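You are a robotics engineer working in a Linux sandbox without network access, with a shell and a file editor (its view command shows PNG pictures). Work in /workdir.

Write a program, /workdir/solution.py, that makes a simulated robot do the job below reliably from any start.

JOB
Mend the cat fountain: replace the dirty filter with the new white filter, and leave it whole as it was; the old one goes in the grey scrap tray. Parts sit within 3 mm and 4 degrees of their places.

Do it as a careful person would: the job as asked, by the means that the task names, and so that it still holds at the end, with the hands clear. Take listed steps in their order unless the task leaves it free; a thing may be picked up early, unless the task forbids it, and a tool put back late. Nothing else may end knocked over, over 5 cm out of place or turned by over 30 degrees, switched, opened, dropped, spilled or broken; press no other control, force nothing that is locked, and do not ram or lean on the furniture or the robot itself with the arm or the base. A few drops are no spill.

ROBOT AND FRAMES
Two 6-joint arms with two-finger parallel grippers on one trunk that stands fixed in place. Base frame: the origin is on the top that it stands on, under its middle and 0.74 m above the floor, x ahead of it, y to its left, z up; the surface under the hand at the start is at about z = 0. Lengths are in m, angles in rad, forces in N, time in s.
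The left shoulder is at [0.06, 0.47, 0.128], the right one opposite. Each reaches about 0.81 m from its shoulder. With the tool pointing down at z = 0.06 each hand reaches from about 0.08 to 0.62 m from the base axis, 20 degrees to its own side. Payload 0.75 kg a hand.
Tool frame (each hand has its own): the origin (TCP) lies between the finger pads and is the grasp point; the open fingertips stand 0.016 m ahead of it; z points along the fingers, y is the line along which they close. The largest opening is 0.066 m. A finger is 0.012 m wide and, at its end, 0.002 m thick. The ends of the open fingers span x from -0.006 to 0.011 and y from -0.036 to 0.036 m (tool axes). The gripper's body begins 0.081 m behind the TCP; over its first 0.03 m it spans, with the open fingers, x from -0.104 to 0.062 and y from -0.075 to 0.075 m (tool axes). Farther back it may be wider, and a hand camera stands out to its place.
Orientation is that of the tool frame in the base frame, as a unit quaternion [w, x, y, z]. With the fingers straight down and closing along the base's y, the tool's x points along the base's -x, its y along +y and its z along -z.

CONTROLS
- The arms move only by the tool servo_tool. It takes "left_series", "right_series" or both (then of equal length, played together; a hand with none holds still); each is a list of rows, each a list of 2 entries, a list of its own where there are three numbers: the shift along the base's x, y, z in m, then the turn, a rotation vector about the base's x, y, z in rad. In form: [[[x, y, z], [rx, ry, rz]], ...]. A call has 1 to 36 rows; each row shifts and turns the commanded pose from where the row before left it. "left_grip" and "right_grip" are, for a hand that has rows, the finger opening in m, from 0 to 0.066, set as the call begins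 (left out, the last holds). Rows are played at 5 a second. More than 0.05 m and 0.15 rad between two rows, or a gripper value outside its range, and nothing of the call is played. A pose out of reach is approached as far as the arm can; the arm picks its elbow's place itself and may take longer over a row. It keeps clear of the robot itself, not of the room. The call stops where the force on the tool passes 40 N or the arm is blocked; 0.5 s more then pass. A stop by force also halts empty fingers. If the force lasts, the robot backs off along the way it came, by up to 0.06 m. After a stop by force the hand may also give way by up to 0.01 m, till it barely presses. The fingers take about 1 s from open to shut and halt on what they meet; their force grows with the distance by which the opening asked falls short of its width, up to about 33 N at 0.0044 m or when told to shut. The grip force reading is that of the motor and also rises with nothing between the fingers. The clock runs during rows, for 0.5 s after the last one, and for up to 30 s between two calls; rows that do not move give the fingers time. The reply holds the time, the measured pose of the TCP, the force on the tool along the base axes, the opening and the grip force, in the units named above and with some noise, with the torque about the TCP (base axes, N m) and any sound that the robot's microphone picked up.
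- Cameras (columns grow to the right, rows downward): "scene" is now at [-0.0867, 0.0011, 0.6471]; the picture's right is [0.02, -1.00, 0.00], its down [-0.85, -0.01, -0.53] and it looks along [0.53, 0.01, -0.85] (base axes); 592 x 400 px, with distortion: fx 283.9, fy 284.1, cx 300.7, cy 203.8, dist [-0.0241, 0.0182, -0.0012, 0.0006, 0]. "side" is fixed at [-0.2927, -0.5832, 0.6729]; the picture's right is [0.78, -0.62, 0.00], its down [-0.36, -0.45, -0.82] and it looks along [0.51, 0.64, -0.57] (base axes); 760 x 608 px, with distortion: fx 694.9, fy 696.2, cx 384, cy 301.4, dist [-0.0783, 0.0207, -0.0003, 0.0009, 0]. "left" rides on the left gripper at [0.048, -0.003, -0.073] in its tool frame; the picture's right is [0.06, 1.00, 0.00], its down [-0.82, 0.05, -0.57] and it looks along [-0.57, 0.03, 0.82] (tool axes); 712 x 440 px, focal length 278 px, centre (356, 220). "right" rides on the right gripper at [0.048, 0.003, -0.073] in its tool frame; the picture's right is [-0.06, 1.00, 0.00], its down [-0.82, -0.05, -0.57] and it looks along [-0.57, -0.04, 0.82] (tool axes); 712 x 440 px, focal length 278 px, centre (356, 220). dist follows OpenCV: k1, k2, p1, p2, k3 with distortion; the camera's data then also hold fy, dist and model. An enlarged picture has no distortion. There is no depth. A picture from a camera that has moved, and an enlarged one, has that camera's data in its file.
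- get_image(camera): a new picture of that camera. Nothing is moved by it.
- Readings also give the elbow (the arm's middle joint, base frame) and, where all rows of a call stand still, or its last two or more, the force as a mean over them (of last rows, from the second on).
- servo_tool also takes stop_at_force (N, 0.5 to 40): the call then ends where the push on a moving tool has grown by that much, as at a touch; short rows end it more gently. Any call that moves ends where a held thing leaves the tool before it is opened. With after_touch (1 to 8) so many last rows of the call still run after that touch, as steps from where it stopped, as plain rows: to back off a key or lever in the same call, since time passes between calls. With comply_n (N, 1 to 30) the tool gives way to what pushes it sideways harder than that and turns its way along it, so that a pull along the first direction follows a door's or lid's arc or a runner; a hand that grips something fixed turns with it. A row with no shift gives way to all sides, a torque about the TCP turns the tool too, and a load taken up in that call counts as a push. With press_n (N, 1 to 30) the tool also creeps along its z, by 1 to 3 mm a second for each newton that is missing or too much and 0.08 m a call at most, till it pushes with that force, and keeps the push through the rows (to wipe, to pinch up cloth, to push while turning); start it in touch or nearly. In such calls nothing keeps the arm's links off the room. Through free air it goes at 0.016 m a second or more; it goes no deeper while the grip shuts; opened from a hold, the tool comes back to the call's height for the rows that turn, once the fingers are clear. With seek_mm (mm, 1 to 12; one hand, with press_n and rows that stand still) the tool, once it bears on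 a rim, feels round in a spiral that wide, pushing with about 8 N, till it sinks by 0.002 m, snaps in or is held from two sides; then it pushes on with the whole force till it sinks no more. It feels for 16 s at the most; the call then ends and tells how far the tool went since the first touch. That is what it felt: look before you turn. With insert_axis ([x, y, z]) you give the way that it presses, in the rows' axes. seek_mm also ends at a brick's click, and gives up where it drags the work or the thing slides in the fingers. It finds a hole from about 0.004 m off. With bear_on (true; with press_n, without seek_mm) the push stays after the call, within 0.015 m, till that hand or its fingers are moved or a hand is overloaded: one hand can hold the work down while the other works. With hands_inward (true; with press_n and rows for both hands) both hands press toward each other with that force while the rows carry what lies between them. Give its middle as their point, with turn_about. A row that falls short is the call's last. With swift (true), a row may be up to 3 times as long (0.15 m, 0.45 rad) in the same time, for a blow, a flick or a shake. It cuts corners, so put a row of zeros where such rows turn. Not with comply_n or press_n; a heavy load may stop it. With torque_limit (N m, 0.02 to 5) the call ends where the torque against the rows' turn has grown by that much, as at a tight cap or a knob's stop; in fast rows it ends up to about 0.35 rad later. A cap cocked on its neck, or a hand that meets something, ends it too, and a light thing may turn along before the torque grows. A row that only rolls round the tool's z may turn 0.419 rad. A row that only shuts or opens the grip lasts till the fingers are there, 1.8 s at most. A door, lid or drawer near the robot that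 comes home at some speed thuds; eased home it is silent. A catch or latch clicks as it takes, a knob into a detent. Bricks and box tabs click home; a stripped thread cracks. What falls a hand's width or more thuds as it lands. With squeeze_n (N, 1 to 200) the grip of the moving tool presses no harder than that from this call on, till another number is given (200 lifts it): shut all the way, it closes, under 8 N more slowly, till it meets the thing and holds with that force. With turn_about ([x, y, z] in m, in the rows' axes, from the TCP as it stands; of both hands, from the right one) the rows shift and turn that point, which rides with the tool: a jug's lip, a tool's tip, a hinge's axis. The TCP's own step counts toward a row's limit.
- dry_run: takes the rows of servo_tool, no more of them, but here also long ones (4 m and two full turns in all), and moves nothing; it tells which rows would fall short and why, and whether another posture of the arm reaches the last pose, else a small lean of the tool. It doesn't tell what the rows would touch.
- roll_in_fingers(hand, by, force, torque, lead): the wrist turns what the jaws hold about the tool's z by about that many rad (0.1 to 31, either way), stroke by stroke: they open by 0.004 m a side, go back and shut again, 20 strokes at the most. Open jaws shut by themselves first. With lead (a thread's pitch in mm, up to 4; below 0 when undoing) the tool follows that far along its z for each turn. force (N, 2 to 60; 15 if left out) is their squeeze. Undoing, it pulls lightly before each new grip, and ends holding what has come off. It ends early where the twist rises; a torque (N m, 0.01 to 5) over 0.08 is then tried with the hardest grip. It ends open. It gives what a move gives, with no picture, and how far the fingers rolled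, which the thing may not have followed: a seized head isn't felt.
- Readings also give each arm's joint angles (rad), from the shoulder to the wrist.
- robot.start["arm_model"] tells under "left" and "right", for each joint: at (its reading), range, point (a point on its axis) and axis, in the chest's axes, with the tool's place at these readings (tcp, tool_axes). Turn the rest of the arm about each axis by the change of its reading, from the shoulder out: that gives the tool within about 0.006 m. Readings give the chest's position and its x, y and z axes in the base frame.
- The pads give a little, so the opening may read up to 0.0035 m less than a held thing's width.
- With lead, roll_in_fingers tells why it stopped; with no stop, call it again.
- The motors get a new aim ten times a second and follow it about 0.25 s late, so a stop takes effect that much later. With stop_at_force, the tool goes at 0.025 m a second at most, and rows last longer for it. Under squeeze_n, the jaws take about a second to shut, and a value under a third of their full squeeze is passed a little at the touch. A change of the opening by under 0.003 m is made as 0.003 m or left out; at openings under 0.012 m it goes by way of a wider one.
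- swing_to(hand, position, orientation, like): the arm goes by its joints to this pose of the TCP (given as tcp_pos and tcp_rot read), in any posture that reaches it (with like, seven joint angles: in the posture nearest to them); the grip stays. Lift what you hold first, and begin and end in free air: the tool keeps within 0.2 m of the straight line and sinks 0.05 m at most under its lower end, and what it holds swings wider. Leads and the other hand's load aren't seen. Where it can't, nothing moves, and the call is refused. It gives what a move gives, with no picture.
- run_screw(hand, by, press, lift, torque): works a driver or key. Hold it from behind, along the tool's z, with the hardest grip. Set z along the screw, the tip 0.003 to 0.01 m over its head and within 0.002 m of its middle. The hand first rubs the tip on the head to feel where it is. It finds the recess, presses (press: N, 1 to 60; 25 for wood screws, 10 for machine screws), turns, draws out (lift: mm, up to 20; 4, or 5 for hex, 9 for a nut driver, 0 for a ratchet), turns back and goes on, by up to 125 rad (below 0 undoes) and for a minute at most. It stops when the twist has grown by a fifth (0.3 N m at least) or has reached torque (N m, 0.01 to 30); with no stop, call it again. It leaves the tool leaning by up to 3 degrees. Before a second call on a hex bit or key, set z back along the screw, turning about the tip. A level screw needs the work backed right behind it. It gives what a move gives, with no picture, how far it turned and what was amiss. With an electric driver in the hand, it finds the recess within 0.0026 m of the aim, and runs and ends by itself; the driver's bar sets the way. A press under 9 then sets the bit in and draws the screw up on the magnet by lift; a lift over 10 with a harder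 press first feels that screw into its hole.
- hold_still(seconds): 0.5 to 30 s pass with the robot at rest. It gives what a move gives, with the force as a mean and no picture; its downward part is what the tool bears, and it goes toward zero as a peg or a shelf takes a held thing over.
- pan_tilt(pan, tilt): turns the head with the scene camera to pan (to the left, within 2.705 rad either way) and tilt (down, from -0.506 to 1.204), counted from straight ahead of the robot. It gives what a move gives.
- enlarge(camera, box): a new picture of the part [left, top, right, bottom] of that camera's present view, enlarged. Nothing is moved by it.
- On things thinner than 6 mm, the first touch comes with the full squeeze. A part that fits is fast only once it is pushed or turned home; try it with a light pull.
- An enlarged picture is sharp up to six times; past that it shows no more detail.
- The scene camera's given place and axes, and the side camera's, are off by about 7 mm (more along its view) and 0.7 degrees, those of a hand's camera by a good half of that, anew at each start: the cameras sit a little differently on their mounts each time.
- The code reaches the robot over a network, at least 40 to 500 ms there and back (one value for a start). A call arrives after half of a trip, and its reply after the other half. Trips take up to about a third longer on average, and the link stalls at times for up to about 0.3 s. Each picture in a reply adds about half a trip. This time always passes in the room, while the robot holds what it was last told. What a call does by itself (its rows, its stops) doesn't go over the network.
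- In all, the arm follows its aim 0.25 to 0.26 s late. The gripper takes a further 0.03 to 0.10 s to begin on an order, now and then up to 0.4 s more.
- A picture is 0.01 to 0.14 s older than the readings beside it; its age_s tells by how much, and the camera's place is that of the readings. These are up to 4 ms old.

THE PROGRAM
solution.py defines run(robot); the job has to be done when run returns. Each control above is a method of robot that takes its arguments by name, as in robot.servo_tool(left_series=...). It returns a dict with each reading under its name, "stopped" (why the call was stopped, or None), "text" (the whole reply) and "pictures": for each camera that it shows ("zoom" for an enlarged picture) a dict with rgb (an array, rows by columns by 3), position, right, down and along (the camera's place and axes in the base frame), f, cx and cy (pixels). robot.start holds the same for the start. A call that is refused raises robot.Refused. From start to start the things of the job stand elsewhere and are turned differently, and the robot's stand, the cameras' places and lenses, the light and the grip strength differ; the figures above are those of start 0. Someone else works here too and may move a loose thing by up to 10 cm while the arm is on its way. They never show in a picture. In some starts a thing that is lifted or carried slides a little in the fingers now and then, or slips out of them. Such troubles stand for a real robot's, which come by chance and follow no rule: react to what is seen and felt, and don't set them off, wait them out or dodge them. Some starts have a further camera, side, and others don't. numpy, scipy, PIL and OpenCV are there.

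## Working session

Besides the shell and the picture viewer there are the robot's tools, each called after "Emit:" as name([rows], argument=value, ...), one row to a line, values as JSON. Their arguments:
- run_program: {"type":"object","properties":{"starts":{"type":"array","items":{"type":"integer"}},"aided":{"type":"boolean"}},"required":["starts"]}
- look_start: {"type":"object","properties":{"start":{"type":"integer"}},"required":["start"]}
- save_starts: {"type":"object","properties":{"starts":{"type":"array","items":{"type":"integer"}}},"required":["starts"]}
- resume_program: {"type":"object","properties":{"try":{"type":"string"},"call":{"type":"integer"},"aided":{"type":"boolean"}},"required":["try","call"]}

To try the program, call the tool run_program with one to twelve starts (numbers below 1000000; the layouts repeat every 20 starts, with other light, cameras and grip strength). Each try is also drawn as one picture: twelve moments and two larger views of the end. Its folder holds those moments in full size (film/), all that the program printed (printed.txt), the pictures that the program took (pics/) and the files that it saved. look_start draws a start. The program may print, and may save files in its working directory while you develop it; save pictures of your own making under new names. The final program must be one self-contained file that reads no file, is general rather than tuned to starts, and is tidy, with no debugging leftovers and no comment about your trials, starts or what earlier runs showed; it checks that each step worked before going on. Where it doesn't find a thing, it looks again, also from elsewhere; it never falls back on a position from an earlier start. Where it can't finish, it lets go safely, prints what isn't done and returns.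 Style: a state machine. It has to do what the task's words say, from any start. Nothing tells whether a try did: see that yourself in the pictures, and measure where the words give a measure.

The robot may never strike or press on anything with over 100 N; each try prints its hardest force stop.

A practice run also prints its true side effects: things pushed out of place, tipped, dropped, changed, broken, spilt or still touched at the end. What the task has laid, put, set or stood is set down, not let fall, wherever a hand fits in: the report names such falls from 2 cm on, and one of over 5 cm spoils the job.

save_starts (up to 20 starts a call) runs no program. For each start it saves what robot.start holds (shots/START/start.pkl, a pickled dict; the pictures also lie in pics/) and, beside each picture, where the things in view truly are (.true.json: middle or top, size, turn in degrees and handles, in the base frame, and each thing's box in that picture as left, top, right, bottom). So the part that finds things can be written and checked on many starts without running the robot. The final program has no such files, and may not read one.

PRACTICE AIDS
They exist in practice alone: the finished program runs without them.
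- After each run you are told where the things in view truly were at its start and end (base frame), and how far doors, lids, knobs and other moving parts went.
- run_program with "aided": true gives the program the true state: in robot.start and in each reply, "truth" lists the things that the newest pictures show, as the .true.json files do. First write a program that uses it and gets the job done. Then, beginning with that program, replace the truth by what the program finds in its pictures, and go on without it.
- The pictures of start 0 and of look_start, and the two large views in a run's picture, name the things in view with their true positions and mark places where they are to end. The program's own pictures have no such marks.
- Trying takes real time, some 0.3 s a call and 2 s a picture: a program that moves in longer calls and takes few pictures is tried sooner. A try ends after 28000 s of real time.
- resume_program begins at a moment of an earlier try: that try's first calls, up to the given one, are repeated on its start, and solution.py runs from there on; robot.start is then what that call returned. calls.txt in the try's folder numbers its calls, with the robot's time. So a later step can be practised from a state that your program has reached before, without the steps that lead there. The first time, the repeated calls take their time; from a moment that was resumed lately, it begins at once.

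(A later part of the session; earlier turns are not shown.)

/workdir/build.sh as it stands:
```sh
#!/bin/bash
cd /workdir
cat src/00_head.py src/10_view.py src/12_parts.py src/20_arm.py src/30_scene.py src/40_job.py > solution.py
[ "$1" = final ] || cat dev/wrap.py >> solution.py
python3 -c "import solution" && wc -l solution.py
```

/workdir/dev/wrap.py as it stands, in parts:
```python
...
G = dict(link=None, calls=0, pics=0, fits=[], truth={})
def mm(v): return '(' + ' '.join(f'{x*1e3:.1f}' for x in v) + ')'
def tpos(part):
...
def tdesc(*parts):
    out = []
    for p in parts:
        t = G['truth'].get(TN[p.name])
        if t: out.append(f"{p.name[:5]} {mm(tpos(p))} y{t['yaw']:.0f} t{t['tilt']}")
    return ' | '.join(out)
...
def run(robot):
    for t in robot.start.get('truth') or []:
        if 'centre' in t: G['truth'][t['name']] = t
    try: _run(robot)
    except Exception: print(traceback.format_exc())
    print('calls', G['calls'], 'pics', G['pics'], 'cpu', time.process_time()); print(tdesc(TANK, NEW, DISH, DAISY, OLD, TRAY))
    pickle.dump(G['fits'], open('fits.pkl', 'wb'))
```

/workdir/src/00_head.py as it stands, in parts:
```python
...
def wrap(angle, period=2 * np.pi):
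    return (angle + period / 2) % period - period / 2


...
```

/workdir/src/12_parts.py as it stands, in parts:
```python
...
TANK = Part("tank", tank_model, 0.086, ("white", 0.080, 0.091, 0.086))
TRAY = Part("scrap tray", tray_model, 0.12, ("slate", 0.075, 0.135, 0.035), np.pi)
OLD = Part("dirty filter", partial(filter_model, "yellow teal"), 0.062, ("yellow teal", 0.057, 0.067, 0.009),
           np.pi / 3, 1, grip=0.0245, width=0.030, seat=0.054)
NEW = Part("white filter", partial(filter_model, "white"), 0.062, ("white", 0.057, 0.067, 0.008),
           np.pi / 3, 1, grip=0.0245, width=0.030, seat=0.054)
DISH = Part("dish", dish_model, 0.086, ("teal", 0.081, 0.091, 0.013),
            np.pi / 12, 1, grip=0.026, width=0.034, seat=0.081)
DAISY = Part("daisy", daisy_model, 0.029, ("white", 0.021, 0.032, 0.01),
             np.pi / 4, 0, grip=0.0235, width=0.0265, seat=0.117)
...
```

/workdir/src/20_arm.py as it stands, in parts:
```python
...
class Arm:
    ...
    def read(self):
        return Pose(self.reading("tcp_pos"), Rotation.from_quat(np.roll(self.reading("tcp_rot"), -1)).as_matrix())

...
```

```bash
cd /workdir; cut -c1-200 runs/016_start0/printed.txt
```

```text
[0s #0] SURVEY None None lean None open None 
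    calibrate left True (8.2 -2.0 -4.8)
    calibrate right True (-3.4 -0.8 6.2)
    #8 fit0 scene dish d0.03 sh 0.91 n 278 at (246.3 77.1 69.1) yaw -0 tilt 0.4 vsguess (6.3 3.1 -11.9) err (3.3 11.1 -11.9) 0.1s
    #10 fit1 scene white d0.03 sh 0.93 n 174 at (286.4 278.3 -9.5) yaw -1 tilt 0.4 vsguess (4.4 6.3 -9.5) err (1.4 13.3 -10.0) 0.1s
    #12 fit2 scene scrap d0.03 sh 0.81 n 78 at (283.0 -233.2 -2.4) yaw 2 tilt 3.8 vsguess (7.0 -1.2 -2.4) err (-3.0 16.8 -2.9) 0.0s
[14s #12] CHOOSE None None lean None open None 
[14s #13] TAKE daisy left lean 15 open 0.066 daisy (243.0 66.0 117.0) y-91 t0
    #15 fit3 hand dish d0.07 sh 0.84 n 249 at (243.4 70.4 78.0) yaw -3 tilt 1.3 vsguess (4.1 -5.1 -3.0) err (0.4 4.4 -3.0) 0.1s
    #17 fit4 hand dish d0.015 sh 0.89 n 198 at (244.5 69.0 79.6) yaw -3 tilt 0.1 vsguess (2.2 1.7 0.6) err (1.5 3.0 -1.4) 0.0s
    #19 fit5 hand dish d0.015 sh 0.89 n 195 at (244.5 69.0 79.6) yaw -3 tilt 0.1 vsguess (-0.2 0.2 -0.1) err (1.5 3.0 -1.4) 0.0s
    #22 sunk left off (-0.2 -0.0 0.4) ang [ 0.2  0.  -0.2] daisy (243.0 66.0 117.0) y-91 t0 | tank (243.0 66.0 0.5) y-91 t0
    #25 feel left reached None off (-0.1 -0.0 0.4) F [0.9, -1.0, 3.0] daisy (243.0 66.0 117.0) y-91 t0 | tank (243.0 66.0 0.5) y-91 t0
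    #27 fit6 hand daisy d0.012 sh 0.67 n 47 at (244.3 69.4 116.3) yaw -3 tilt 0.1 vsguess (-0.9 0.6 1.3) err (1.3 3.4 -0.7) 0.3s
[43s #27] UNCLIP daisy left lean 15 open 0.0255 daisy (243.0 66.0 117.0) y-91 t0
    #31 sunk right off (-1.6 -0.8 0.7) ang [-0.3 -1.2  0.7] daisy (243.0 66.0 117.0) y-91 t0 | tank (243.0 66.0 0.5) y-91 t0
    #37 feel right reached 2.5 off (2.3 2.9 2.5) F [-0.7, 0.3, 6.8] daisy (243.0 66.0 117.0) y-91 t0 | tank (243.0 66.0 0.5) y-91 t0
      push right (213.3 24.6 105.0) F [-0.5, 1.3, 11.8] daisy (243.0 66.0 117.0) y-91 t0 | tank (243.0 66.0 0.5) y-91 t0
      push right (213.2 24.5 104.8) F [-0.3, 0.7, 13.1] daisy (243.0 66.0 117.0) y-91 t0 | tank (243.0 66.0 0.5) y-91 t0
      push right (212.9 24.0 104.9) F [0.4, 2.1, 16.9] daisy (243.0 66.0 117.0) y-91 t0 | tank (243.0 66.0 0.5) y-91 t0
      push right (212.6 23.6 104.9) F [-1.8, 3.3, 21.7] daisy (243.0 66.0 117.0) y-91 t0 | tank (243.0 66.0 0.5) y-91 t0
      push left (245.1 69.1 146.7) F [0.2, 0.3, 1.2] daisy (243.0 66.0 117.0) y-91 t0 | tank (243.0 66.0 0.5) y-91 t0
      push left (245.1 69.1 146.7) F [0.3, 1.6, -8.1] daisy (243.0 66.0 117.0) y-91 t0 | tank (243.0 66.0 0.5) y-91 t0
      push left (245.1 69.1 146.7) F [0.7, 0.4, -8.1] daisy (243.0 66.0 117.0) y-91 t0 | tank (243.0 66.0 0.5) y-91 t0
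      push left (245.1 69.1 146.7) F [-0.5, -1.8, -9.9] daisy (243.0 66.0 117.0) y-91 t0 | tank (243.0 66.0 0.5) y-91 t0
      push left (245.0 69.1 146.8) F [1.8, -3.2, -12.8] daisy (243.0 66.0 117.0) y-91 t0 | tank (243.0 66.0 0.5) y-91 t0
      push left (245.0 69.1 146.8) F [0.7, -2.1, -17.6] daisy (243.0 66.0 117.0) y-91 t0 | tank (243.0 66.0 0.5) y-91 t0
      push left (244.6 69.3 147.0) F [-0.7, -1.2, -22.9] daisy (242.0 66.0 117.0) y-91 t0 | tank (242.0 66.0 0.5) y-91 t0
      push left (244.2 69.3 146.9) F [-1.2, -0.4, -22.6] daisy (242.0 66.0 117.0) y-91 t0 | tank (242.0 66.0 0.5) y-91 t0
    #50 heard pop
      push left (245.6 68.2 154.8) F [-0.3, 2.4, -3.5] daisy (243.0 65.0 125.0) y-91 t1 | tank (243.0 66.0 0.5) y-91 t0
[102s #55] LIFT daisy left lean 15 open 0.0255 daisy (245.0 65.0 145.0) y-90 t2
    #57 fit7 hand daisy d0.012 sh 0.74 n 48 at (246.8 66.8 149.7) yaw -2 tilt 3.3 vsguess (0.4 -1.3 0.7) err (1.8 2.8 -0.3) 0.3s
[103s #57] PARK daisy left lean 15 open 0.0255 daisy (245.0 64.0 150.0) y-90 t2
    #60 fit8 hand daisy d0.012 sh 0.69 n 46 at (148.4 -87.5 46.0) yaw -19 tilt 0.6 vsguess (0.0 0.7 -1.0) err (2.4 4.5 0.0) 0.3s
    #62 sunk left off (0.1 -0.7 0.3) ang [-0.1  0.1 -0.1] daisy (147.0 -95.0 31.0) y-106 t1 | tank (243.0 66.0 0.5) y-91 t0
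    #71 feel left reached -0.4 off (0.3 -1.0 -0.4) F [0.1, 0.7, 10.5] daisy (148.0 -95.0 0.0) y-106 t1 | tank (243.0 66.0 0.5) y-91 t0
    #76 fit9 hand daisy d0.02 sh 0.96 n 81 at (150.3 -91.8 0.1) yaw -18 tilt 0.3 vsguess (-0.1 -0.5 0.5) err (2.3 4.2 0.1) 0.0s
[137s #76] CHOOSE daisy left lean 15 open 0.066 daisy (148.0 -96.0 0.0) y-106 t0
[149s #79] TAKE dish left lean 15 open 0.066 dish (243.0 66.0 81.0) y-90 t0
    #82 fit10 hand dish d0.07 sh 0.96 n 275 at (242.2 67.2 79.4) yaw -3 tilt 0.1 vsguess (2.9 -8.3 -1.6) err (-0.8 1.2 -1.6) 0.0s
    #84 fit11 hand dish d0.015 sh 1.00 n 224 at (244.5 69.0 79.7) yaw -2 tilt 0.0 vsguess (2.2 1.5 0.4) err (1.5 3.0 -1.3) 0.0s
    #87 sunk left off (-0.1 -0.0 -0.2) ang [-0.1 -0.2 -0.4] dish (243.0 66.0 81.0) y-90 t0 | tank (243.0 66.0 0.5) y-91 t0
    #90 feel left reached None off (-0.3 0.2 0.1) F [0.9, -0.6, 2.9] dish (243.0 66.0 81.0) y-90 t0 | tank (243.0 66.0 0.5) y-91 t0
[171s #91] LIFT dish left lean 15 open 0.0316 dish (242.0 65.0 81.0) y-90 t0
    #93 fit12 hand dish d0.012 sh 0.96 n 182 at (244.0 67.7 150.8) yaw -2 tilt 0.3 vsguess (0.1 -0.9 1.9) err (2.0 3.7 -1.2) 0.0s
[175s #93] PARK dish left lean 15 open 0.0313 dish (242.0 64.0 152.0) y-90 t0
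    #96 fit13 hand dish d0.012 sh 1.01 n 192 at (57.8 197.4 43.4) yaw -27 tilt 1.2 vsguess (-0.7 0.2 -0.4) err (2.8 4.4 -0.6) 0.0s
    #98 sunk left off (0.3 2.8 -0.5) ang [ 0.5  0.2 -0.2] dish (57.0 189.0 30.0) y-115 t1 | tank (243.0 66.0 0.5) y-91 t0
    #107 feel left reached -1.4 off (-1.1 -3.0 -1.4) F [0.5, 4.4, 25.6] dish (56.0 183.0 0.0) y-113 t0 | tank (243.0 66.0 0.5) y-91 t0
    #112 fit14 hand dish d0.02 sh 1.00 n 221 at (57.8 187.0 -1.2) yaw -25 tilt 0.2 vsguess (-1.1 0.7 0.2) err (2.8 4.0 -1.2) 0.0s
[209s #112] CHOOSE dish left lean 15 open 0.066 dish (55.0 183.0 0.0) y-113 t0
[219s #114] SIGHT dirty filter right lean 15 open 0.066 dirty (242.0 66.0 53.5) y-91 t0
    #115 fit15 scene scrap d0.03 sh 1.00 n 96 at (292.0 -237.7 -12.3) yaw 1 tilt 0.4 vsguess (10.5 -5.4 -12.3) err (6.0 12.3 -12.8) 0.0s
    #118 fit16 hand scrap d0.07 sh 1.26 n 68 at (277.3 -234.9 3.8) yaw -2 tilt 4.3 vsguess (-7.2 -1.9 3.8) err (-8.7 15.1 3.3) 0.0s
    #120 fit17 hand scrap d0.015 sh 1.04 n 56 at (284.0 -248.2 2.4) yaw -3 tilt 0.8 vsguess (2.2 -0.8 0.3) err (-2.0 1.8 1.9) 0.0s
[228s #120] TAKE dirty filter right lean 15 open 0.066 dirty (242.0 66.0 53.5) y-91 t0
    #124 fit18 hand tank d0.07 sh 0.91 n 166 at (237.4 69.8 4.6) yaw 3 tilt 0.4 vsguess (-1.9 -5.8 4.6) err (-5.6 3.8 4.1) 0.0s
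    #126 fit19 hand tank d0.015 sh 0.89 n 119 at (237.6 69.2 5.3) yaw 3 tilt 0.2 vsguess (-1.1 -0.0 0.7) err (-5.4 3.2 4.8) 0.0s
    #132 sunk right off (0.0 -0.2 0.5) ang [-0.1 -0.1  0. ] dirty (242.0 66.0 53.5) y-91 t0 | tank (243.0 66.0 0.5) y-91 t0
    #135 feel right reached None off (0.1 -0.3 -0.2) F [-1.5, -1.1, 1.4] dirty (242.0 66.0 53.5) y-91 t0 | tank (243.0 66.0 0.5) y-91 t0
[257s #136] LIFT dirty filter right lean 15 open 0.0275 dirty (242.0 66.0 53.5) y-90 t0
    #138 fit20 hand dirty d0.012 sh 0.93 n 109 at (237.4 67.8 144.8) yaw 28 tilt 0.4 vsguess (-1.1 0.3 1.9) err (-5.6 2.8 5.3) 0.1s
[261s #138] SCRAP dirty filter right lean 15 open 0.0275 dirty (243.0 65.0 139.5) y-91 t0
    #140 fit21 scene scrap d0.03 sh 0.84 n 77 at (292.0 -237.8 -12.4) yaw 1 tilt 0.3 vsguess (7.5 -4.8 -12.4) err (6.0 12.2 -12.9) 0.0s
    #143 fit22 hand dirty d0.012 sh 0.94 n 89 at (279.9 -248.2 60.5) yaw 2 tilt 0.3 vsguess (0.0 -0.8 -0.4) err (-3.1 1.8 3.0) 0.0s
    #145 sunk right off (-0.9 -1.0 -0.9) ang [-0.2  0.2 -0.2] dirty (284.0 -250.0 32.5) y-116 t0 | tank (243.0 66.0 0.5) y-91 t0
    #153 feel right reached 0.6 off (0.4 0.5 0.6) F [-1.2, -0.7, 14.5] dirty (284.0 -248.0 4.5) y-115 t0 | tank (243.0 66.0 0.5) y-91 t0
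    #158 fit23 hand dirty d0.02 sh 1.00 n 129 at (281.6 -246.7 7.3) yaw 2 tilt 0.3 vsguess (-1.0 0.2 0.4) err (-2.4 1.3 2.8) 0.0s
[298s #158] CHOOSE dirty filter right lean 15 open 0.0656 dirty (284.0 -248.0 4.5) y-114 t0
[306s #160] SIGHT white filter left lean 15 open 0.066 white (285.0 265.0 0.5) y-62 t0
    #161 fit24 scene tank d0.03 sh 0.94 n 208 at (248.3 78.8 -14.9) yaw -0 tilt 0.5 vsguess (9.0 3.3 -14.9) err (5.3 12.8 -15.4) 0.0s
    #163 fit25 hand tank d0.07 sh 0.81 n 170 at (242.1 67.1 -1.8) yaw -2 tilt 0.1 vsguess (2.5 -9.7 -1.8) err (-0.9 1.1 -2.3) 0.0s
    #165 fit26 hand tank d0.015 sh 0.89 n 137 at (244.6 68.3 -1.2) yaw -1 tilt 0.3 vsguess (1.9 1.4 0.4) err (1.6 2.3 -1.7) 0.0s
[314s #165] TAKE white filter left lean 15 open 0.066 white (285.0 265.0 0.5) y-62 t0
    #166 fit27 scene white d0.03 sh 0.96 n 181 at (286.4 278.3 -9.5) yaw -1 tilt 0.4 vsguess (5.4 4.0 -9.5) err (1.4 13.3 -10.0) 0.0s
    #170 fit28 hand white d0.07 sh 0.85 n 156 at (284.9 266.8 -0.6) yaw -4 tilt 0.3 vsguess (3.9 -7.4 -0.6) err (-0.1 1.8 -1.1) 0.0s
    #172 fit29 hand white d0.015 sh 0.88 n 142 at (286.0 267.4 -0.8) yaw -4 tilt 0.1 vsguess (1.4 1.2 -0.4) err (1.0 2.4 -1.3) 0.0s
    #175 sunk left off (-3.3 -1.2 -0.7) ang [-0.2  0.4  0.3] white (285.0 265.0 0.5) y-62 t0 | tank (243.0 66.0 0.5) y-91 t0
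    #178 feel left reached None off (0.3 -1.3 1.3) F [0.2, -1.0, 3.7] white (285.0 265.0 0.5) y-62 t0 | tank (243.0 66.0 0.5) y-91 t0
[340s #179] LIFT white filter left lean 15 open 0.0275 white (284.0 265.0 0.5) y-62 t0
    #181 fit30 hand white d0.012 sh 0.87 n 116 at (287.5 265.5 146.2) yaw -3 tilt 1.2 vsguess (-0.9 0.7 -0.5) err (1.5 2.5 -1.3) 0.0s
[345s #181] FIT white filter left lean 15 open 0.0275 white (286.0 263.0 147.5) y-61 t1
    #183 fit31 hand white d0.012 sh 0.87 n 118 at (243.9 69.6 132.1) yaw -31 tilt 1.2 vsguess (-0.5 -0.4 0.0) err (1.9 3.6 -0.4) 0.0s
    #184 fit32 scene tank d0.03 sh 0.79 n 138 at (248.5 78.2 -14.1) yaw -1 tilt 0.4 vsguess (8.8 1.4 -14.1) err (5.5 12.2 -14.6) 0.3s
fountain shift [ 0.0006 -0.0004  0.    ]
    #188 sunk left off (-0.4 0.5 0.9) ang [-0.1  0.1 -0. ] white (242.0 66.0 132.5) y-90 t0 | tank (243.0 66.0 0.5) y-91 t0
    #205 feel left reached -0.2 off (0.1 -0.9 -0.2) F [0.9, 0.1, 16.8] white (243.0 65.0 53.5) y-89 t0 | tank (243.0 66.0 0.5) y-91 t0
[387s #205] RELEASE white filter left lean 15 open 0.0269 white (243.0 65.0 53.5) y-89 t0
    #210 fit33 hand white d0.01 sh 0.79 n 129 at (244.6 68.4 52.5) yaw -31 tilt 0.1 vsguess (-0.2 0.8 -0.1) err (1.6 3.4 -1.0) 0.3s
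[394s #210] CHOOSE white filter left lean 15 open 0.066 white (243.0 65.0 53.5) y-89 t0
[394s #210] SIGHT dish left lean 15 open 0.066 dish (55.0 183.0 0.0) y-113 t0
    #211 fit34 scene tank d0.03 sh 0.99 n 153 at (248.2 78.5 -14.3) yaw -1 tilt 0.5 vsguess (7.9 2.1 -14.3) err (5.2 12.5 -14.8) 0.0s
    #214 fit35 hand tank d0.07 sh 0.90 n 198 at (242.5 67.4 -2.2) yaw -3 tilt 0.2 vsguess (2.7 -9.1 -2.2) err (-0.5 1.4 -2.7) 0.1s
    #216 fit36 hand tank d0.015 sh 0.97 n 147 at (245.2 68.3 -1.3) yaw -2 tilt 0.4 vsguess (2.3 1.5 0.6) err (2.2 2.3 -1.8) 0.0s
    #218 fit37 hand tank d0.015 sh 0.94 n 147 at (244.4 69.4 -1.5) yaw -2 tilt 0.1 vsguess (-0.1 0.2 -0.2) err (1.4 3.4 -2.0) 0.0s
[406s #218] TAKE dish left lean 15 open 0.066 dish (55.0 183.0 0.0) y-113 t0
    #219 fit38 scene dish d0.03 sh 0.91 n 278 at (56.5 193.5 -11.0) yaw -23 tilt 0.3 vsguess (-1.2 6.6 -11.0) err (1.5 10.5 -11.0) 0.0s
    #223 fit39 hand dish d0.07 sh 0.92 n 261 at (55.8 186.6 -1.4) yaw -25 tilt 0.3 vsguess (1.8 -3.6 -1.4) err (0.8 3.6 -1.4) 0.1s
    #225 fit40 hand dish d0.015 sh 1.00 n 225 at (57.6 186.7 -1.0) yaw -25 tilt 0.2 vsguess (2.4 0.4 0.2) err (2.6 3.7 -1.0) 0.0s
    #227 fit41 hand dish d0.015 sh 1.00 n 223 at (57.6 186.9 -0.9) yaw -25 tilt 0.0 vsguess (-0.2 0.2 0.1) err (2.6 3.9 -0.9) 0.0s
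    #230 sunk left off (-1.1 0.8 -0.0) ang [ 0.1  0.3 -0.2] dish (55.0 183.0 0.0) y-113 t0 | tank (243.0 66.0 0.5) y-91 t0
    #233 feel left reached None off (0.1 0.1 0.5) F [-0.7, -0.8, 3.6] dish (55.0 183.0 0.0) y-113 t0 | tank (243.0 66.0 0.5) y-91 t0
[434s #234] LIFT dish left lean 15 open 0.0316 dish (54.0 183.0 0.0) y-113 t0
    #236 fit42 hand dish d0.012 sh 0.99 n 191 at (58.3 183.9 143.5) yaw -25 tilt 0.5 vsguess (-1.0 -0.6 0.4) err (3.3 3.9 -0.5) 0.0s
[440s #236] FIT dish left lean 15 open 0.0316 dish (55.0 180.0 144.0) y-113 t1
    #238 fit43 hand dish d0.012 sh 0.97 n 187 at (245.3 68.1 136.2) yaw -2 tilt 0.5 vsguess (0.5 -0.0 -0.2) err (1.3 3.1 -0.8) 0.0s
    #239 fit44 scene tank d0.03 sh 0.55 n 99 at (248.5 77.5 -12.6) yaw -1 tilt 0.5 vsguess (8.7 0.9 -12.6) err (5.5 11.5 -13.1) 0.3s
fountain shift [ 0.0014 -0.0007  0.    ]
    #243 sunk left off (0.1 0.7 -1.1) ang [-0.3 -0.1  0. ] dish (243.0 67.0 130.0) y-90 t0 | tank (243.0 66.0 0.5) y-91 t0
    #256 feel left reached 0.2 off (0.1 -0.9 0.2) F [-0.4, 2.0, 14.6] dish (243.0 65.0 81.0) y-88 t0 | tank (243.0 66.0 0.5) y-91 t0
[475s #256] RELEASE dish left lean 15 open 0.0309 dish (243.0 65.0 81.0) y-88 t0
    #261 fit45 hand dish d0.01 sh 0.98 n 220 at (244.6 68.5 79.6) yaw -0 tilt 0.2 vsguess (-0.3 0.2 -0.1) err (1.6 3.5 -1.4) 0.0s
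[482s #261] CHOOSE dish left lean 15 open 0.066 dish (243.0 65.0 81.0) y-88 t0
[482s #261] SIGHT daisy left lean 15 open 0.066 daisy (148.0 -96.0 0.0) y-106 t0
    #262 fit46 scene dish d0.03 sh 0.95 n 220 at (246.5 76.5 69.3) yaw 2 tilt 0.3 vsguess (5.3 0.7 -11.7) err (3.5 11.5 -11.7) 0.0s
    #265 fit47 hand dish d0.07 sh 0.97 n 290 at (242.9 67.0 78.8) yaw -0 tilt 0.0 vsguess (3.4 -7.9 -2.2) err (-0.1 2.0 -2.2) 0.0s
    #267 fit48 hand dish d0.015 sh 0.98 n 231 at (244.5 68.3 79.7) yaw -0 tilt 0.1 vsguess (1.7 1.3 1.0) err (1.5 3.3 -1.3) 0.0s
    #269 fit49 hand dish d0.015 sh 0.98 n 225 at (244.8 68.4 79.4) yaw -0 tilt 0.0 vsguess (0.2 0.0 -0.4) err (1.8 3.4 -1.6) 0.0s
[493s #269] TAKE daisy left lean 15 open 0.066 daisy (148.0 -96.0 0.0) y-106 t0
    #270 fit50 scene daisy d0.03 sh 0.99 n 83 at (152.2 -84.9 -10.5) yaw -15 tilt 0.2 vsguess (1.9 6.8 -10.5) err (4.2 11.1 -10.5) 0.1s
    #274 fit51 hand daisy d0.07 sh 0.88 n 74 at (148.3 -92.1 0.2) yaw -18 tilt 0.6 vsguess (-0.1 -8.6 0.2) err (0.3 3.9 0.2) 0.0s
    #276 fit52 hand daisy d0.015 sh 0.90 n 76 at (150.5 -91.6 0.1) yaw -18 tilt 0.2 vsguess (2.2 0.5 -0.2) err (2.5 4.4 0.1) 0.0s
    #278 fit53 hand daisy d0.015 sh 0.94 n 79 at (150.3 -91.8 -0.0) yaw -18 tilt 0.3 vsguess (-0.2 -0.1 -0.1) err (2.3 4.2 -0.0) 0.0s
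    #281 sunk left off (-0.5 -0.1 -0.0) ang [ 0.1 -0.  -0.2] daisy (148.0 -96.0 0.0) y-106 t0 | tank (243.0 66.0 0.5) y-91 t0
    #284 feel left reached None off (-0.0 -0.4 0.1) F [-0.2, -0.6, 1.3] daisy (148.0 -96.0 0.0) y-106 t0 | tank (243.0 66.0 0.5) y-91 t0
[520s #285] LIFT daisy left lean 15 open 0.0255 daisy (147.0 -96.0 0.0) y-106 t0
    #287 fit54 hand daisy d0.012 sh 0.73 n 45 at (150.2 -92.9 140.6) yaw -18 tilt 0.8 vsguess (-0.8 0.6 0.3) err (3.2 4.1 -0.4) 0.3s
[525s #287] FIT daisy left lean 15 open 0.0255 daisy (147.0 -97.0 141.0) y-106 t0
    #289 fit55 hand daisy d0.012 sh 0.72 n 48 at (246.6 65.8 156.1) yaw -4 tilt 1.9 vsguess (0.3 -0.0 0.4) err (1.6 3.8 -0.9) 0.3s
    #290 fit56 scene dish d0.03 sh 0.91 n 232 at (246.5 76.6 69.2) yaw 2 tilt 0.4 vsguess (6.9 1.6 -11.8) err (3.5 11.6 -11.8) 0.0s
fountain shift [-0.  0.  0.]
    #294 sunk left off (-0.6 1.2 -2.2) ang [-0.1  0.1  0.2] daisy (243.0 66.0 129.0) y-90 t0 | tank (243.0 66.0 0.5) y-91 t0
    #299 feel left reached 1.9 off (-0.2 0.7 1.9) F [-2.0, 4.4, 14.9] daisy (243.0 65.0 118.0) y-90 t1 | tank (243.0 66.0 0.5) y-91 t0
[547s #299] PRESS daisy left lean 15 open 0.0255 daisy (243.0 65.0 118.0) y-90 t1
      push left (245.2 69.0 148.4) F [-2.4, 4.7, 16.1] daisy (243.0 65.0 118.0) y-90 t1 | tank (243.0 66.0 0.5) y-91 t0
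      push left (245.1 69.0 148.3) F [-1.8, 4.2, 16.8] daisy (243.0 65.0 118.0) y-90 t0 | tank (243.0 66.0 0.5) y-91 t0
      push left (245.1 69.1 148.3) F [0.1, 1.8, 20.2] daisy (243.0 65.0 118.0) y-90 t0 | tank (243.0 66.0 0.5) y-91 t0
      push left (245.1 69.1 148.3) F [-0.4, 2.1, 21.5] daisy (243.0 65.0 118.0) y-90 t0 | tank (243.0 66.0 0.5) y-91 t0
      push left (245.0 69.1 148.0) F [0.0, 2.2, 25.0] daisy (243.0 65.0 118.0) y-90 t0 | tank (243.0 66.0 0.5) y-91 t0
      push left (245.0 69.1 148.0) F [-2.1, 5.2, 24.0] daisy (243.0 65.0 118.0) y-90 t0 | tank (243.0 66.0 0.5) y-91 t0
      push left (245.0 69.1 148.0) F [-0.7, 3.8, 25.6] daisy (243.0 65.0 118.0) y-90 t0 | tank (243.0 66.0 0.5) y-91 t0
    #307 heard snap
      push left (244.8 69.6 147.3) F [0.3, 2.7, 33.4] daisy (243.0 66.0 117.0) y-90 t0 | tank (243.0 66.0 0.5) y-91 t0
[560s #307] RELEASE daisy left lean 15 open 0.0255 daisy (243.0 66.0 117.0) y-90 t0
    #312 fit57 hand daisy d0.01 sh 0.98 n 82 at (244.2 69.7 116.9) yaw -2 tilt 0.3 vsguess (-0.3 0.2 0.7) err (1.2 3.7 -0.1) 0.0s
[567s #312] CHOOSE daisy left lean 15 open 0.066 daisy (243.0 66.0 117.0) y-90 t0
[567s #312] INSPECT daisy left lean 15 open 0.066 daisy (243.0 66.0 117.0) y-90 t0
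DONE
calls 314 pics 65 cpu 11.670120273
tank (243.0 66.0 0.5) y-91 t0 | white (243.0 65.0 53.5) y-89 t0 | dish (243.0 65.0 81.0) y-88 t0 | daisy (243.0 66.0 117.0) y-90 t0 | dirty (284.0 -248.0 4.5) y-114 t0 | scrap (286.0 -250.0 0.5) y-90 
```

View /workdir/runs/016_start0/film.png

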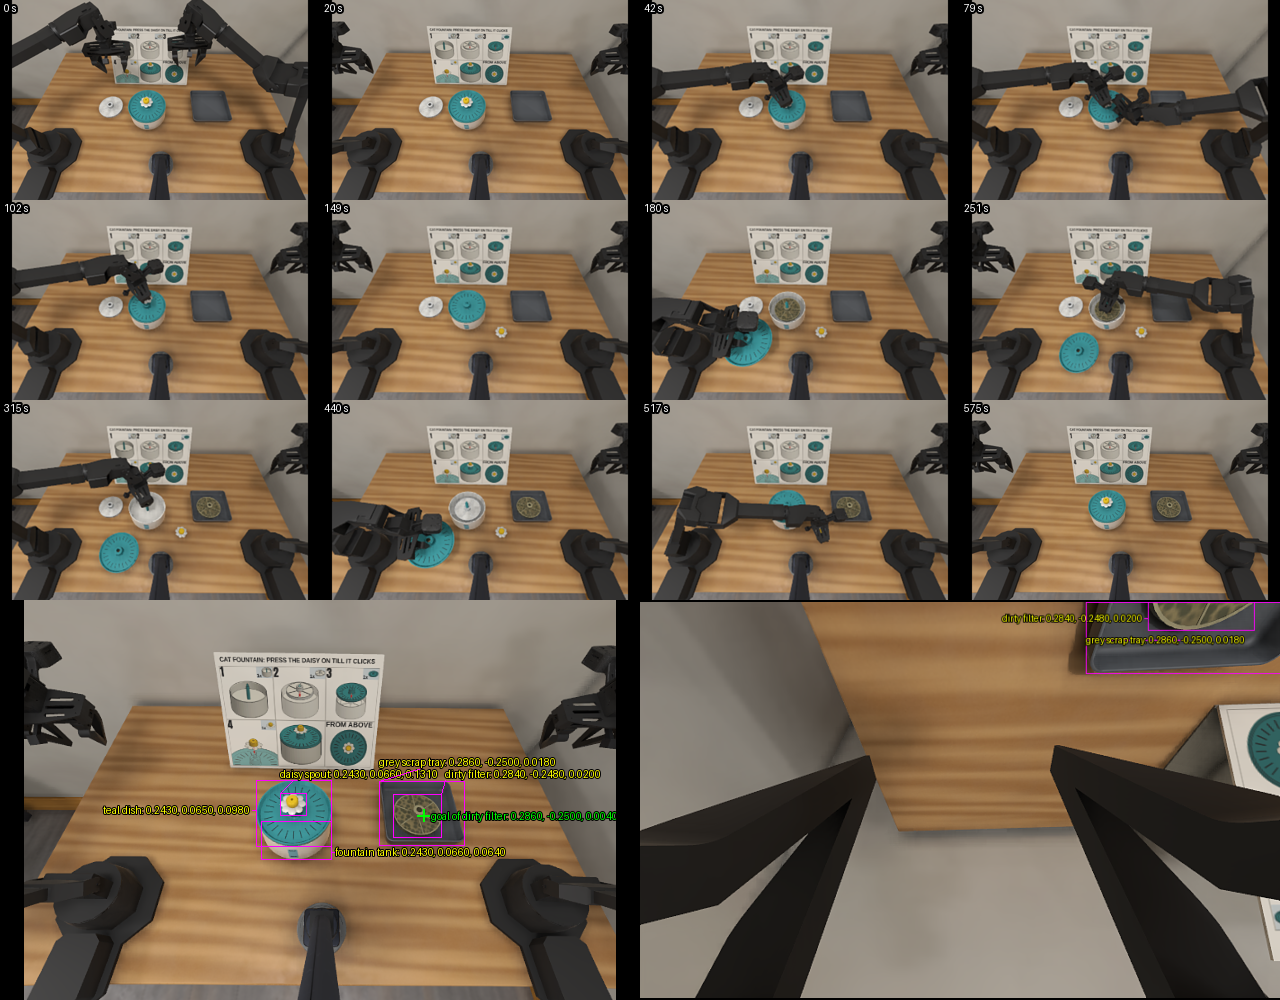

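```bash
cd /workdir; python3 - <<'E'
p='dev/wrap.py'; s=open(p).read()
s=s.replace("def mm(v)","""import builtins
_LOG = []
def print(*a):
    line = ' '.join(map(str, a)); _LOG.append(line)
    if not line.startswith((' ', '[', 'fountain shift')): builtins.print(line[:400])
def mm(v)""",1)
s=s.replace("print('calls', G['calls'], 'pics', G['pics'], 'cpu', time.process_time()); print(tdesc(TANK, NEW, DISH, DAISY, OLD, TRAY))","print(' calls', G['calls'], 'pics', G['pics'], 'cpu', time.process_time()); print(' ', tdesc(TANK, NEW, DISH, DAISY, OLD, TRAY)); open('log.txt', 'w').write('\\n'.join(_LOG) + '\\n')")
open(p,'w').write(s)
E
./build.sh
```

```text
1135 solution.py
```

Emit:
run_program(starts=[1,2,3,4,5,7,8,9], aided=true)

```text
start 1: the program ran to its end; ended at 393 s after 224 calls; force stops 0; side effects: none; picture: runs/017_start1/film.png
truly, at the start (base frame, m): fountain tank middle [0.264, 0.022, 0.064], turned -86.0 degrees; white filter middle [0.267, 0.262, 0.016], turned -94.0 degrees; teal dish middle [0.264, 0.022, 0.098], turned -86.0 degrees; daisy spout middle [0.264, 0.022, 0.131], turned -86.0 degrees; scrap top [0.321, -0.286, 0.004], turned -90.0 degrees; leaflet middle [0.557, 0.041, 0.133], turned -86.0 degrees; grey scrap tray middle [0.321, -0.286, 0.018], turned -90.0 degrees
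truly, at the end (base frame, m): fountain tank middle [0.263, 0.022, 0.064], turned -86.0 degrees; white filter middle [0.264, 0.022, 0.069], turned -86.0 degrees; teal dish middle [0.174, 0.207, 0.017], turned -105.0 degrees; daisy spout middle [0.141, -0.109, 0.014], turned -102.0 degrees; dirty filter middle [0.318, -0.281, 0.02], turned -119.0 degrees; scrap top [0.321, -0.286, 0.004], turned -90.0 degrees; grey scrap tray middle [0.321, -0.286, 0.018], turned -90.0 degrees
TAKE: the dish is not where it was
FAILED

start 2: the program ran to its end; ended at 82 s after 53 calls; force stops 1, the hardest at 40 N; side effects: cf dish is still touched; cf flower is still touched; picture: runs/017_start2/film.png
truly, at the start (base frame, m): fountain tank middle [0.286, 0.013, 0.064], turned -100.0 degrees; white filter middle [0.286, 0.26, 0.016], turned -125.0 degrees; teal dish middle [0.286, 0.013, 0.098], turned -100.0 degrees; daisy spout middle [0.286, 0.013, 0.131], turned -100.0 degrees; scrap top [0.321, -0.286, 0.004], turned -90.0 degrees; grey scrap tray middle [0.321, -0.286, 0.018], turned -90.0 degrees; leaflet middle [0.575, -0.04, 0.133], turned -100.0 degrees
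truly, at the end (base frame, m): fountain tank middle [0.271, -0.014, 0.064], turned -109.0 degrees; white filter middle [0.286, 0.26, 0.016], turned -125.0 degrees; teal dish middle [0.221, -0.057, 0.181], turned -130.0 degrees; daisy spout middle [0.253, -0.012, 0.183], turned -113.0 degrees; dirty filter middle [0.271, -0.014, 0.069], turned -111.0 degrees; scrap top [0.321, -0.286, 0.004], turned -90.0 degrees; grey scrap tray middle [0.321, -0.286, 0.018], turned -90.0 degrees; leaflet middle [0.575, -0.04, 0.133], turned -100.0 degrees
UNCLIP: the right arm stopped in row 8 (right hand): the force on the tool passed its limit at 40 N (the readings are from after the stop); the commanded pose is now the measured one
FAILED

start 3: the program ran to its end; ended at 478 s after 304 calls; force stops 0; side effects: none; picture: runs/017_start3/film.png
truly, at the start (base frame, m): fountain tank middle [0.187, 0.108, 0.064], turned -99.0 degrees; white filter middle [0.288, 0.334, 0.016], turned -92.0 degrees; teal dish middle [0.187, 0.108, 0.098], turned -99.0 degrees; daisy spout middle [0.187, 0.108, 0.131], turned -99.0 degrees; scrap top [0.25, -0.215, 0.004], turned -90.0 degrees; leaflet middle [0.477, 0.06, 0.133], turned -99.0 degrees; grey scrap tray middle [0.25, -0.215, 0.018], turned -90.0 degrees
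truly, at the end (base frame, m): fountain tank middle [0.187, 0.108, 0.064], turned -99.0 degrees; white filter middle [0.188, 0.108, 0.069], turned -156.0 degrees; teal dish middle [0.188, 0.108, 0.098], turned -84.0 degrees; daisy spout middle [0.187, 0.108, 0.131], turned -100.0 degrees; dirty filter middle [0.249, -0.211, 0.02], turned -122.0 degrees; scrap top [0.25, -0.215, 0.004], turned -90.0 degrees; grey scrap tray middle [0.25, -0.215, 0.018], turned -90.0 degrees
DONE

start 4: the program ran to its end; ended at 351 s after 195 calls; force stops 0; side effects: cf filter is still touched; cf filter does not stay where it was left; picture: runs/017_start4/film.png
truly, at the start (base frame, m): fountain tank middle [0.23, -0.004, 0.064], turned -98.0 degrees; white filter middle [0.323, 0.201, 0.016], turned -98.0 degrees; teal dish middle [0.23, -0.004, 0.098], turned -98.0 degrees; daisy spout middle [0.23, -0.004, 0.131], turned -98.0 degrees; scrap top [0.25, -0.286, 0.004], turned -90.0 degrees; grey scrap tray middle [0.25, -0.286, 0.018], turned -90.0 degrees; leaflet middle [0.521, -0.043, 0.133], turned -98.0 degrees
truly, at the end (base frame, m): fountain tank middle [0.23, -0.004, 0.064], turned -98.0 degrees; white filter middle [0.231, -0.006, 0.13], turned -149.0 degrees; teal dish middle [0.053, -0.161, 0.017], turned -106.0 degrees; daisy spout middle [0.303, -0.484, 0.014], turned -173.0 degrees; dirty filter middle [0.251, -0.285, 0.02], turned -119.0 degrees; scrap top [0.251, -0.286, 0.004], turned -90.0 degrees; leaflet middle [0.521, -0.043, 0.133], turned -98.0 degrees; grey scrap tray middle [0.251, -0.286, 0.018], turned -90.0 degrees
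FIT: the white filter does not go down to its seat
FAILED

start 5: the program ran to its end; ended at 442 s after 298 calls; force stops 0; side effects: none; picture: runs/017_start5/film.png
truly, at the start (base frame, m): fountain tank middle [0.312, -0.001, 0.064], turned -92.0 degrees; white filter middle [0.283, 0.241, 0.016], turned -94.0 degrees; teal dish middle [0.312, -0.001, 0.098], turned -92.0 degrees; daisy spout middle [0.312, -0.001, 0.131], turned -92.0 degrees; scrap top [0.321, -0.286, 0.004], turned -90.0 degrees; grey scrap tray middle [0.321, -0.286, 0.018], turned -90.0 degrees; leaflet middle [0.605, -0.014, 0.133], turned -92.0 degrees
truly, at the end (base frame, m): fountain tank middle [0.312, 0.0, 0.064], turned -92.0 degrees; white filter middle [0.312, -0.001, 0.069], turned -97.0 degrees; teal dish middle [0.312, -0.001, 0.098], turned -16.0 degrees; daisy spout middle [0.312, 0.0, 0.131], turned -134.0 degrees; dirty filter middle [0.327, -0.291, 0.02], turned -121.0 degrees; scrap top [0.321, -0.286, 0.004], turned -90.0 degrees; grey scrap tray middle [0.321, -0.286, 0.018], turned -90.0 degrees
DONE

start 7: the program ran to its end; ended at 56 s after 41 calls; force stops 1, the hardest at 40 N; side effects: cf dish is still touched; cf flower is still touched; picture: runs/017_start7/film.png
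truly, at the start (base frame, m): fountain tank middle [0.22, 0.06, 0.064], turned -81.0 degrees; white filter middle [0.15, 0.297, 0.016], turned -76.0 degrees; teal dish middle [0.22, 0.06, 0.098], turned -81.0 degrees; daisy spout middle [0.22, 0.06, 0.131], turned -81.0 degrees; scrap top [0.25, -0.215, 0.004], turned -90.0 degrees; leaflet middle [0.51, 0.107, 0.133], turned -81.0 degrees; grey scrap tray middle [0.25, -0.215, 0.018], turned -90.0 degrees
truly, at the end (base frame, m): fountain tank middle [0.221, 0.06, 0.064], turned -81.0 degrees; white filter middle [0.15, 0.297, 0.016], turned -76.0 degrees; teal dish middle [0.221, 0.059, 0.098], turned -135.0 degrees; daisy spout middle [0.221, 0.06, 0.131], turned -81.0 degrees; scrap top [0.25, -0.215, 0.004], turned -90.0 degrees; grey scrap tray middle [0.25, -0.215, 0.018], turned -90.0 degrees; leaflet middle [0.51, 0.107, 0.133], turned -81.0 degrees
UNCLIP: the right arm stopped in row 3 (right hand): the force on the tool passed its limit at 40 N (the readings are from after the stop); the commanded pose is now the measured one
FAILED

start 8: the program ran to its end; ended at 183 s after 130 calls; force stops 0; side effects: none; picture: runs/017_start8/film.png
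truly, at the start (base frame, m): fountain tank middle [0.216, -0.113, 0.064], turned -85.0 degrees; white filter middle [0.142, 0.1, 0.016], turned -112.0 degrees; teal dish middle [0.216, -0.113, 0.098], turned -85.0 degrees; daisy spout middle [0.216, -0.113, 0.131], turned -85.0 degrees; scrap top [0.286, -0.392, 0.004], turned -90.0 degrees; grey scrap tray middle [0.286, -0.392, 0.018], turned -90.0 degrees; leaflet middle [0.508, -0.087, 0.133], turned -85.0 degrees
truly, at the end (base frame, m): fountain tank middle [0.216, -0.113, 0.064], turned -85.0 degrees; white filter middle [0.142, 0.1, 0.016], turned -112.0 degrees; teal dish middle [0.306, 0.046, 0.017], turned -114.0 degrees; daisy spout middle [0.065, -0.224, 0.014], turned -73.0 degrees; dirty filter middle [0.216, -0.113, 0.069], turned -85.0 degrees; scrap top [0.286, -0.392, 0.004], turned -90.0 degrees; leaflet middle [0.508, -0.087, 0.133], turned -85.0 degrees; grey scrap tray middle [0.286, -0.392, 0.018], turned -90.0 degrees
SIGHT: the scrap tray is not to be seen
FAILED

start 9: the program ran to its end; ended at 512 s after 343 calls; force stops 0; side effects: none; picture: runs/017_start9/film.png
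truly, at the start (base frame, m): fountain tank middle [0.226, 0.179, 0.064], turned -91.0 degrees; white filter middle [0.276, 0.326, 0.016], turned -90.0 degrees; teal dish middle [0.226, 0.179, 0.098], turned -91.0 degrees; daisy spout middle [0.226, 0.179, 0.131], turned -91.0 degrees; scrap top [0.286, -0.179, 0.004], turned -90.0 degrees; leaflet middle [0.52, 0.175, 0.133], turned -91.0 degrees; grey scrap tray middle [0.286, -0.179, 0.018], turned -90.0 degrees
truly, at the end (base frame, m): fountain tank middle [0.226, 0.179, 0.064], turned -91.0 degrees; white filter middle [0.227, 0.179, 0.069], turned -90.0 degrees; teal dish middle [0.227, 0.179, 0.098], turned -89.0 degrees; daisy spout middle [0.226, 0.179, 0.131], turned -90.0 degrees; dirty filter middle [0.285, -0.174, 0.02], turned -98.0 degrees; scrap top [0.286, -0.179, 0.004], turned -90.0 degrees; grey scrap tray middle [0.286, -0.179, 0.018], turned -90.0 degrees; leaflet middle [0.52, 0.175, 0.133], turned -91.0 degrees
DONE
```

```bash
cd /workdir; for s in 2 7; do echo == $s; grep -A40 UNCLIP runs/017_start$s/log.txt | cut -c1-170; done; tail -8 runs/017_start2/calls.txt | cut -c1-400; ls runs/017_start2 runs/017_start2/film
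```

```text
== 2
[34s #25] UNCLIP daisy left lean 15 open 0.0254 daisy (286.0 13.0 117.0) y-100 t0
    #29 sunk right off (-2.7 0.8 -0.7) ang [ 0.6 -0.2  0.1] daisy (286.0 13.0 117.0) y-100 t0 | tank (286.0 13.0 0.5) y-100 t0
    #37 feel right reached -3.6 off (3.0 2.7 -3.6) F [0.0, 1.1, 8.0] daisy (286.0 13.0 117.0) y-100 t0 | tank (286.0 13.0 0.5) y-100 t0
      push right (249.8 -26.2 101.8) F [0.5, 0.1, 11.2] daisy (286.0 13.0 117.0) y-100 t0 | tank (286.0 13.0 0.5) y-100 t0
      push right (249.3 -26.2 101.6) F [3.6, 2.8, 13.9] daisy (286.0 13.0 117.0) y-100 t0 | tank (286.0 13.0 0.5) y-100 t0
      push right (249.3 -26.2 101.8) F [1.8, -0.5, 15.4] daisy (286.0 13.0 117.0) y-100 t0 | tank (286.0 13.0 0.5) y-100 t0
      push right (248.9 -26.3 101.0) F [3.1, 4.6, 16.7] daisy (286.0 13.0 117.0) y-100 t0 | tank (286.0 13.0 0.5) y-100 t0
      push right (249.0 -26.4 100.9) F [5.0, 1.4, 22.5] daisy (286.0 13.0 117.0) y-100 t0 | tank (286.0 13.0 0.5) y-100 t0
      push left (284.3 14.4 149.7) F [-1.1, 2.0, -5.3] daisy (286.0 13.0 117.0) y-100 t0 | tank (286.0 13.0 0.5) y-100 t0
      push left (284.3 14.4 149.7) F [0.5, -0.1, -2.9] daisy (286.0 13.0 117.0) y-100 t0 | tank (286.0 13.0 0.5) y-100 t0
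      push left (284.3 14.4 149.8) F [-2.7, 3.1, -7.6] daisy (286.0 13.0 117.0) y-100 t0 | tank (286.0 13.0 0.5) y-100 t0
      push left (284.3 14.4 149.8) F [-2.0, 0.7, -13.2] daisy (286.0 13.0 117.0) y-100 t0 | tank (286.0 13.0 0.5) y-100 t0
      push left (284.1 14.5 150.0) F [-1.1, 0.2, -15.3] daisy (286.0 13.0 117.0) y-101 t0 | tank (286.0 13.0 0.5) y-100 t0
      push left (283.9 14.5 150.2) F [-0.3, -0.6, -14.7] daisy (286.0 13.0 117.0) y-101 t0 | tank (286.0 13.0 0.5) y-100 t0
    #49 heard pop
      push left (284.9 13.4 157.7) F [-1.0, 3.1, -3.3] daisy (287.0 12.0 125.0) y-100 t1 | tank (286.0 13.0 0.5) y-100 t0
    #53 STOPPED stopped in row 8 (right hand): the force on the tool passed its limit at 40 N (the readings are from after the stop); the commanded pose is now the measur
UNCLIP: the right arm stopped in row 8 (right hand): the force on the tool passed its limit at 40 N (the readings are from after the stop); the commanded pose is now the 
[82s #53] RECOVER daisy left lean 15 open 0.0248 daisy (253.0 -12.0 169.0) y-113 t24
FAILED
 calls 53 pics 12 cpu 2.939984639
  tank (271.0 -14.0 0.5) y-109 t0 | white (286.0 260.0 0.5) y-125 t0 | dish (221.0 -57.0 164.0) y-130 t8 | daisy (253.0 -12.0 169.0) y-113 t24 | scrap (321.0 -286.0 0.5) 
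== 7
[29s #25] UNCLIP daisy left lean 15 open 0.025 daisy (220.0 60.0 117.0) y-81 t0
    #29 sunk right off (-4.1 -0.1 -0.3) ang [-0.   0.1  0.2] daisy (220.0 60.0 117.0) y-81 t0 | tank (220.0 60.0 0.5) y-81 t0
    #36 feel right reached -1.9 off (1.2 1.4 -1.9) F [-1.1, 1.4, 7.7] daisy (220.0 60.0 117.0) y-81 t0 | tank (220.0 60.0 0.5) y-81 t0
      push right (189.2 5.4 102.3) F [-0.6, 1.4, 12.8] daisy (220.0 60.0 117.0) y-81 t0 | tank (220.0 60.0 0.5) y-81 t0
      push right (189.2 5.3 102.3) F [1.3, 1.7, 13.0] daisy (220.0 60.0 117.0) y-81 t0 | tank (220.0 60.0 0.5) y-81 t0
      push right (189.1 5.2 102.2) F [0.1, 0.4, 18.9] daisy (220.0 60.0 117.0) y-81 t0 | tank (220.0 60.0 0.5) y-81 t0
      push right (189.2 5.1 102.3) F [1.8, 3.2, 19.8] daisy (220.0 60.0 117.0) y-81 t0 | tank (220.0 60.0 0.5) y-81 t0
    #41 STOPPED stopped in row 3 (right hand): the force on the tool passed its limit at 40 N (the readings are from after the stop); the commanded pose is now the measur
UNCLIP: the right arm stopped in row 3 (right hand): the force on the tool passed its limit at 40 N (the readings are from after the stop); the commanded pose is now the 
[56s #41] RECOVER daisy left lean 15 open 0.025 daisy (221.0 60.0 117.0) y-81 t0
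FAILED
 calls 41 pics 12 cpu 3.015035234
  tank (221.0 60.0 0.5) y-81 t0 | white (150.0 297.0 0.5) y-76 t0 | dish (221.0 59.0 81.0) y-135 t0 | daisy (221.0 60.0 117.0) y-81 t0 | scrap (250.0 -215.0 0.5) y-90 t0
46 70.4 s servo_tool
47 71.7 s servo_tool
48 73.0 s servo_tool
49 74.3 s servo_tool
50 76.2 s servo_tool
51 77.3 s servo_tool
52 79.8 s servo_tool
53 82.1 s servo_tool
runs/017_start2:
calls.txt
film
film.png
fits.pkl
log.txt
pics
printed.txt
solution.py

runs/017_start2/film:
00_0s.png
01_11s.png
02_13s.png
03_15s.png
04_22s.png
05_27s.png
06_40s.png
07_46s.png
08_59s.png
09_69s.png
10_74s.png
11_82s.png
```

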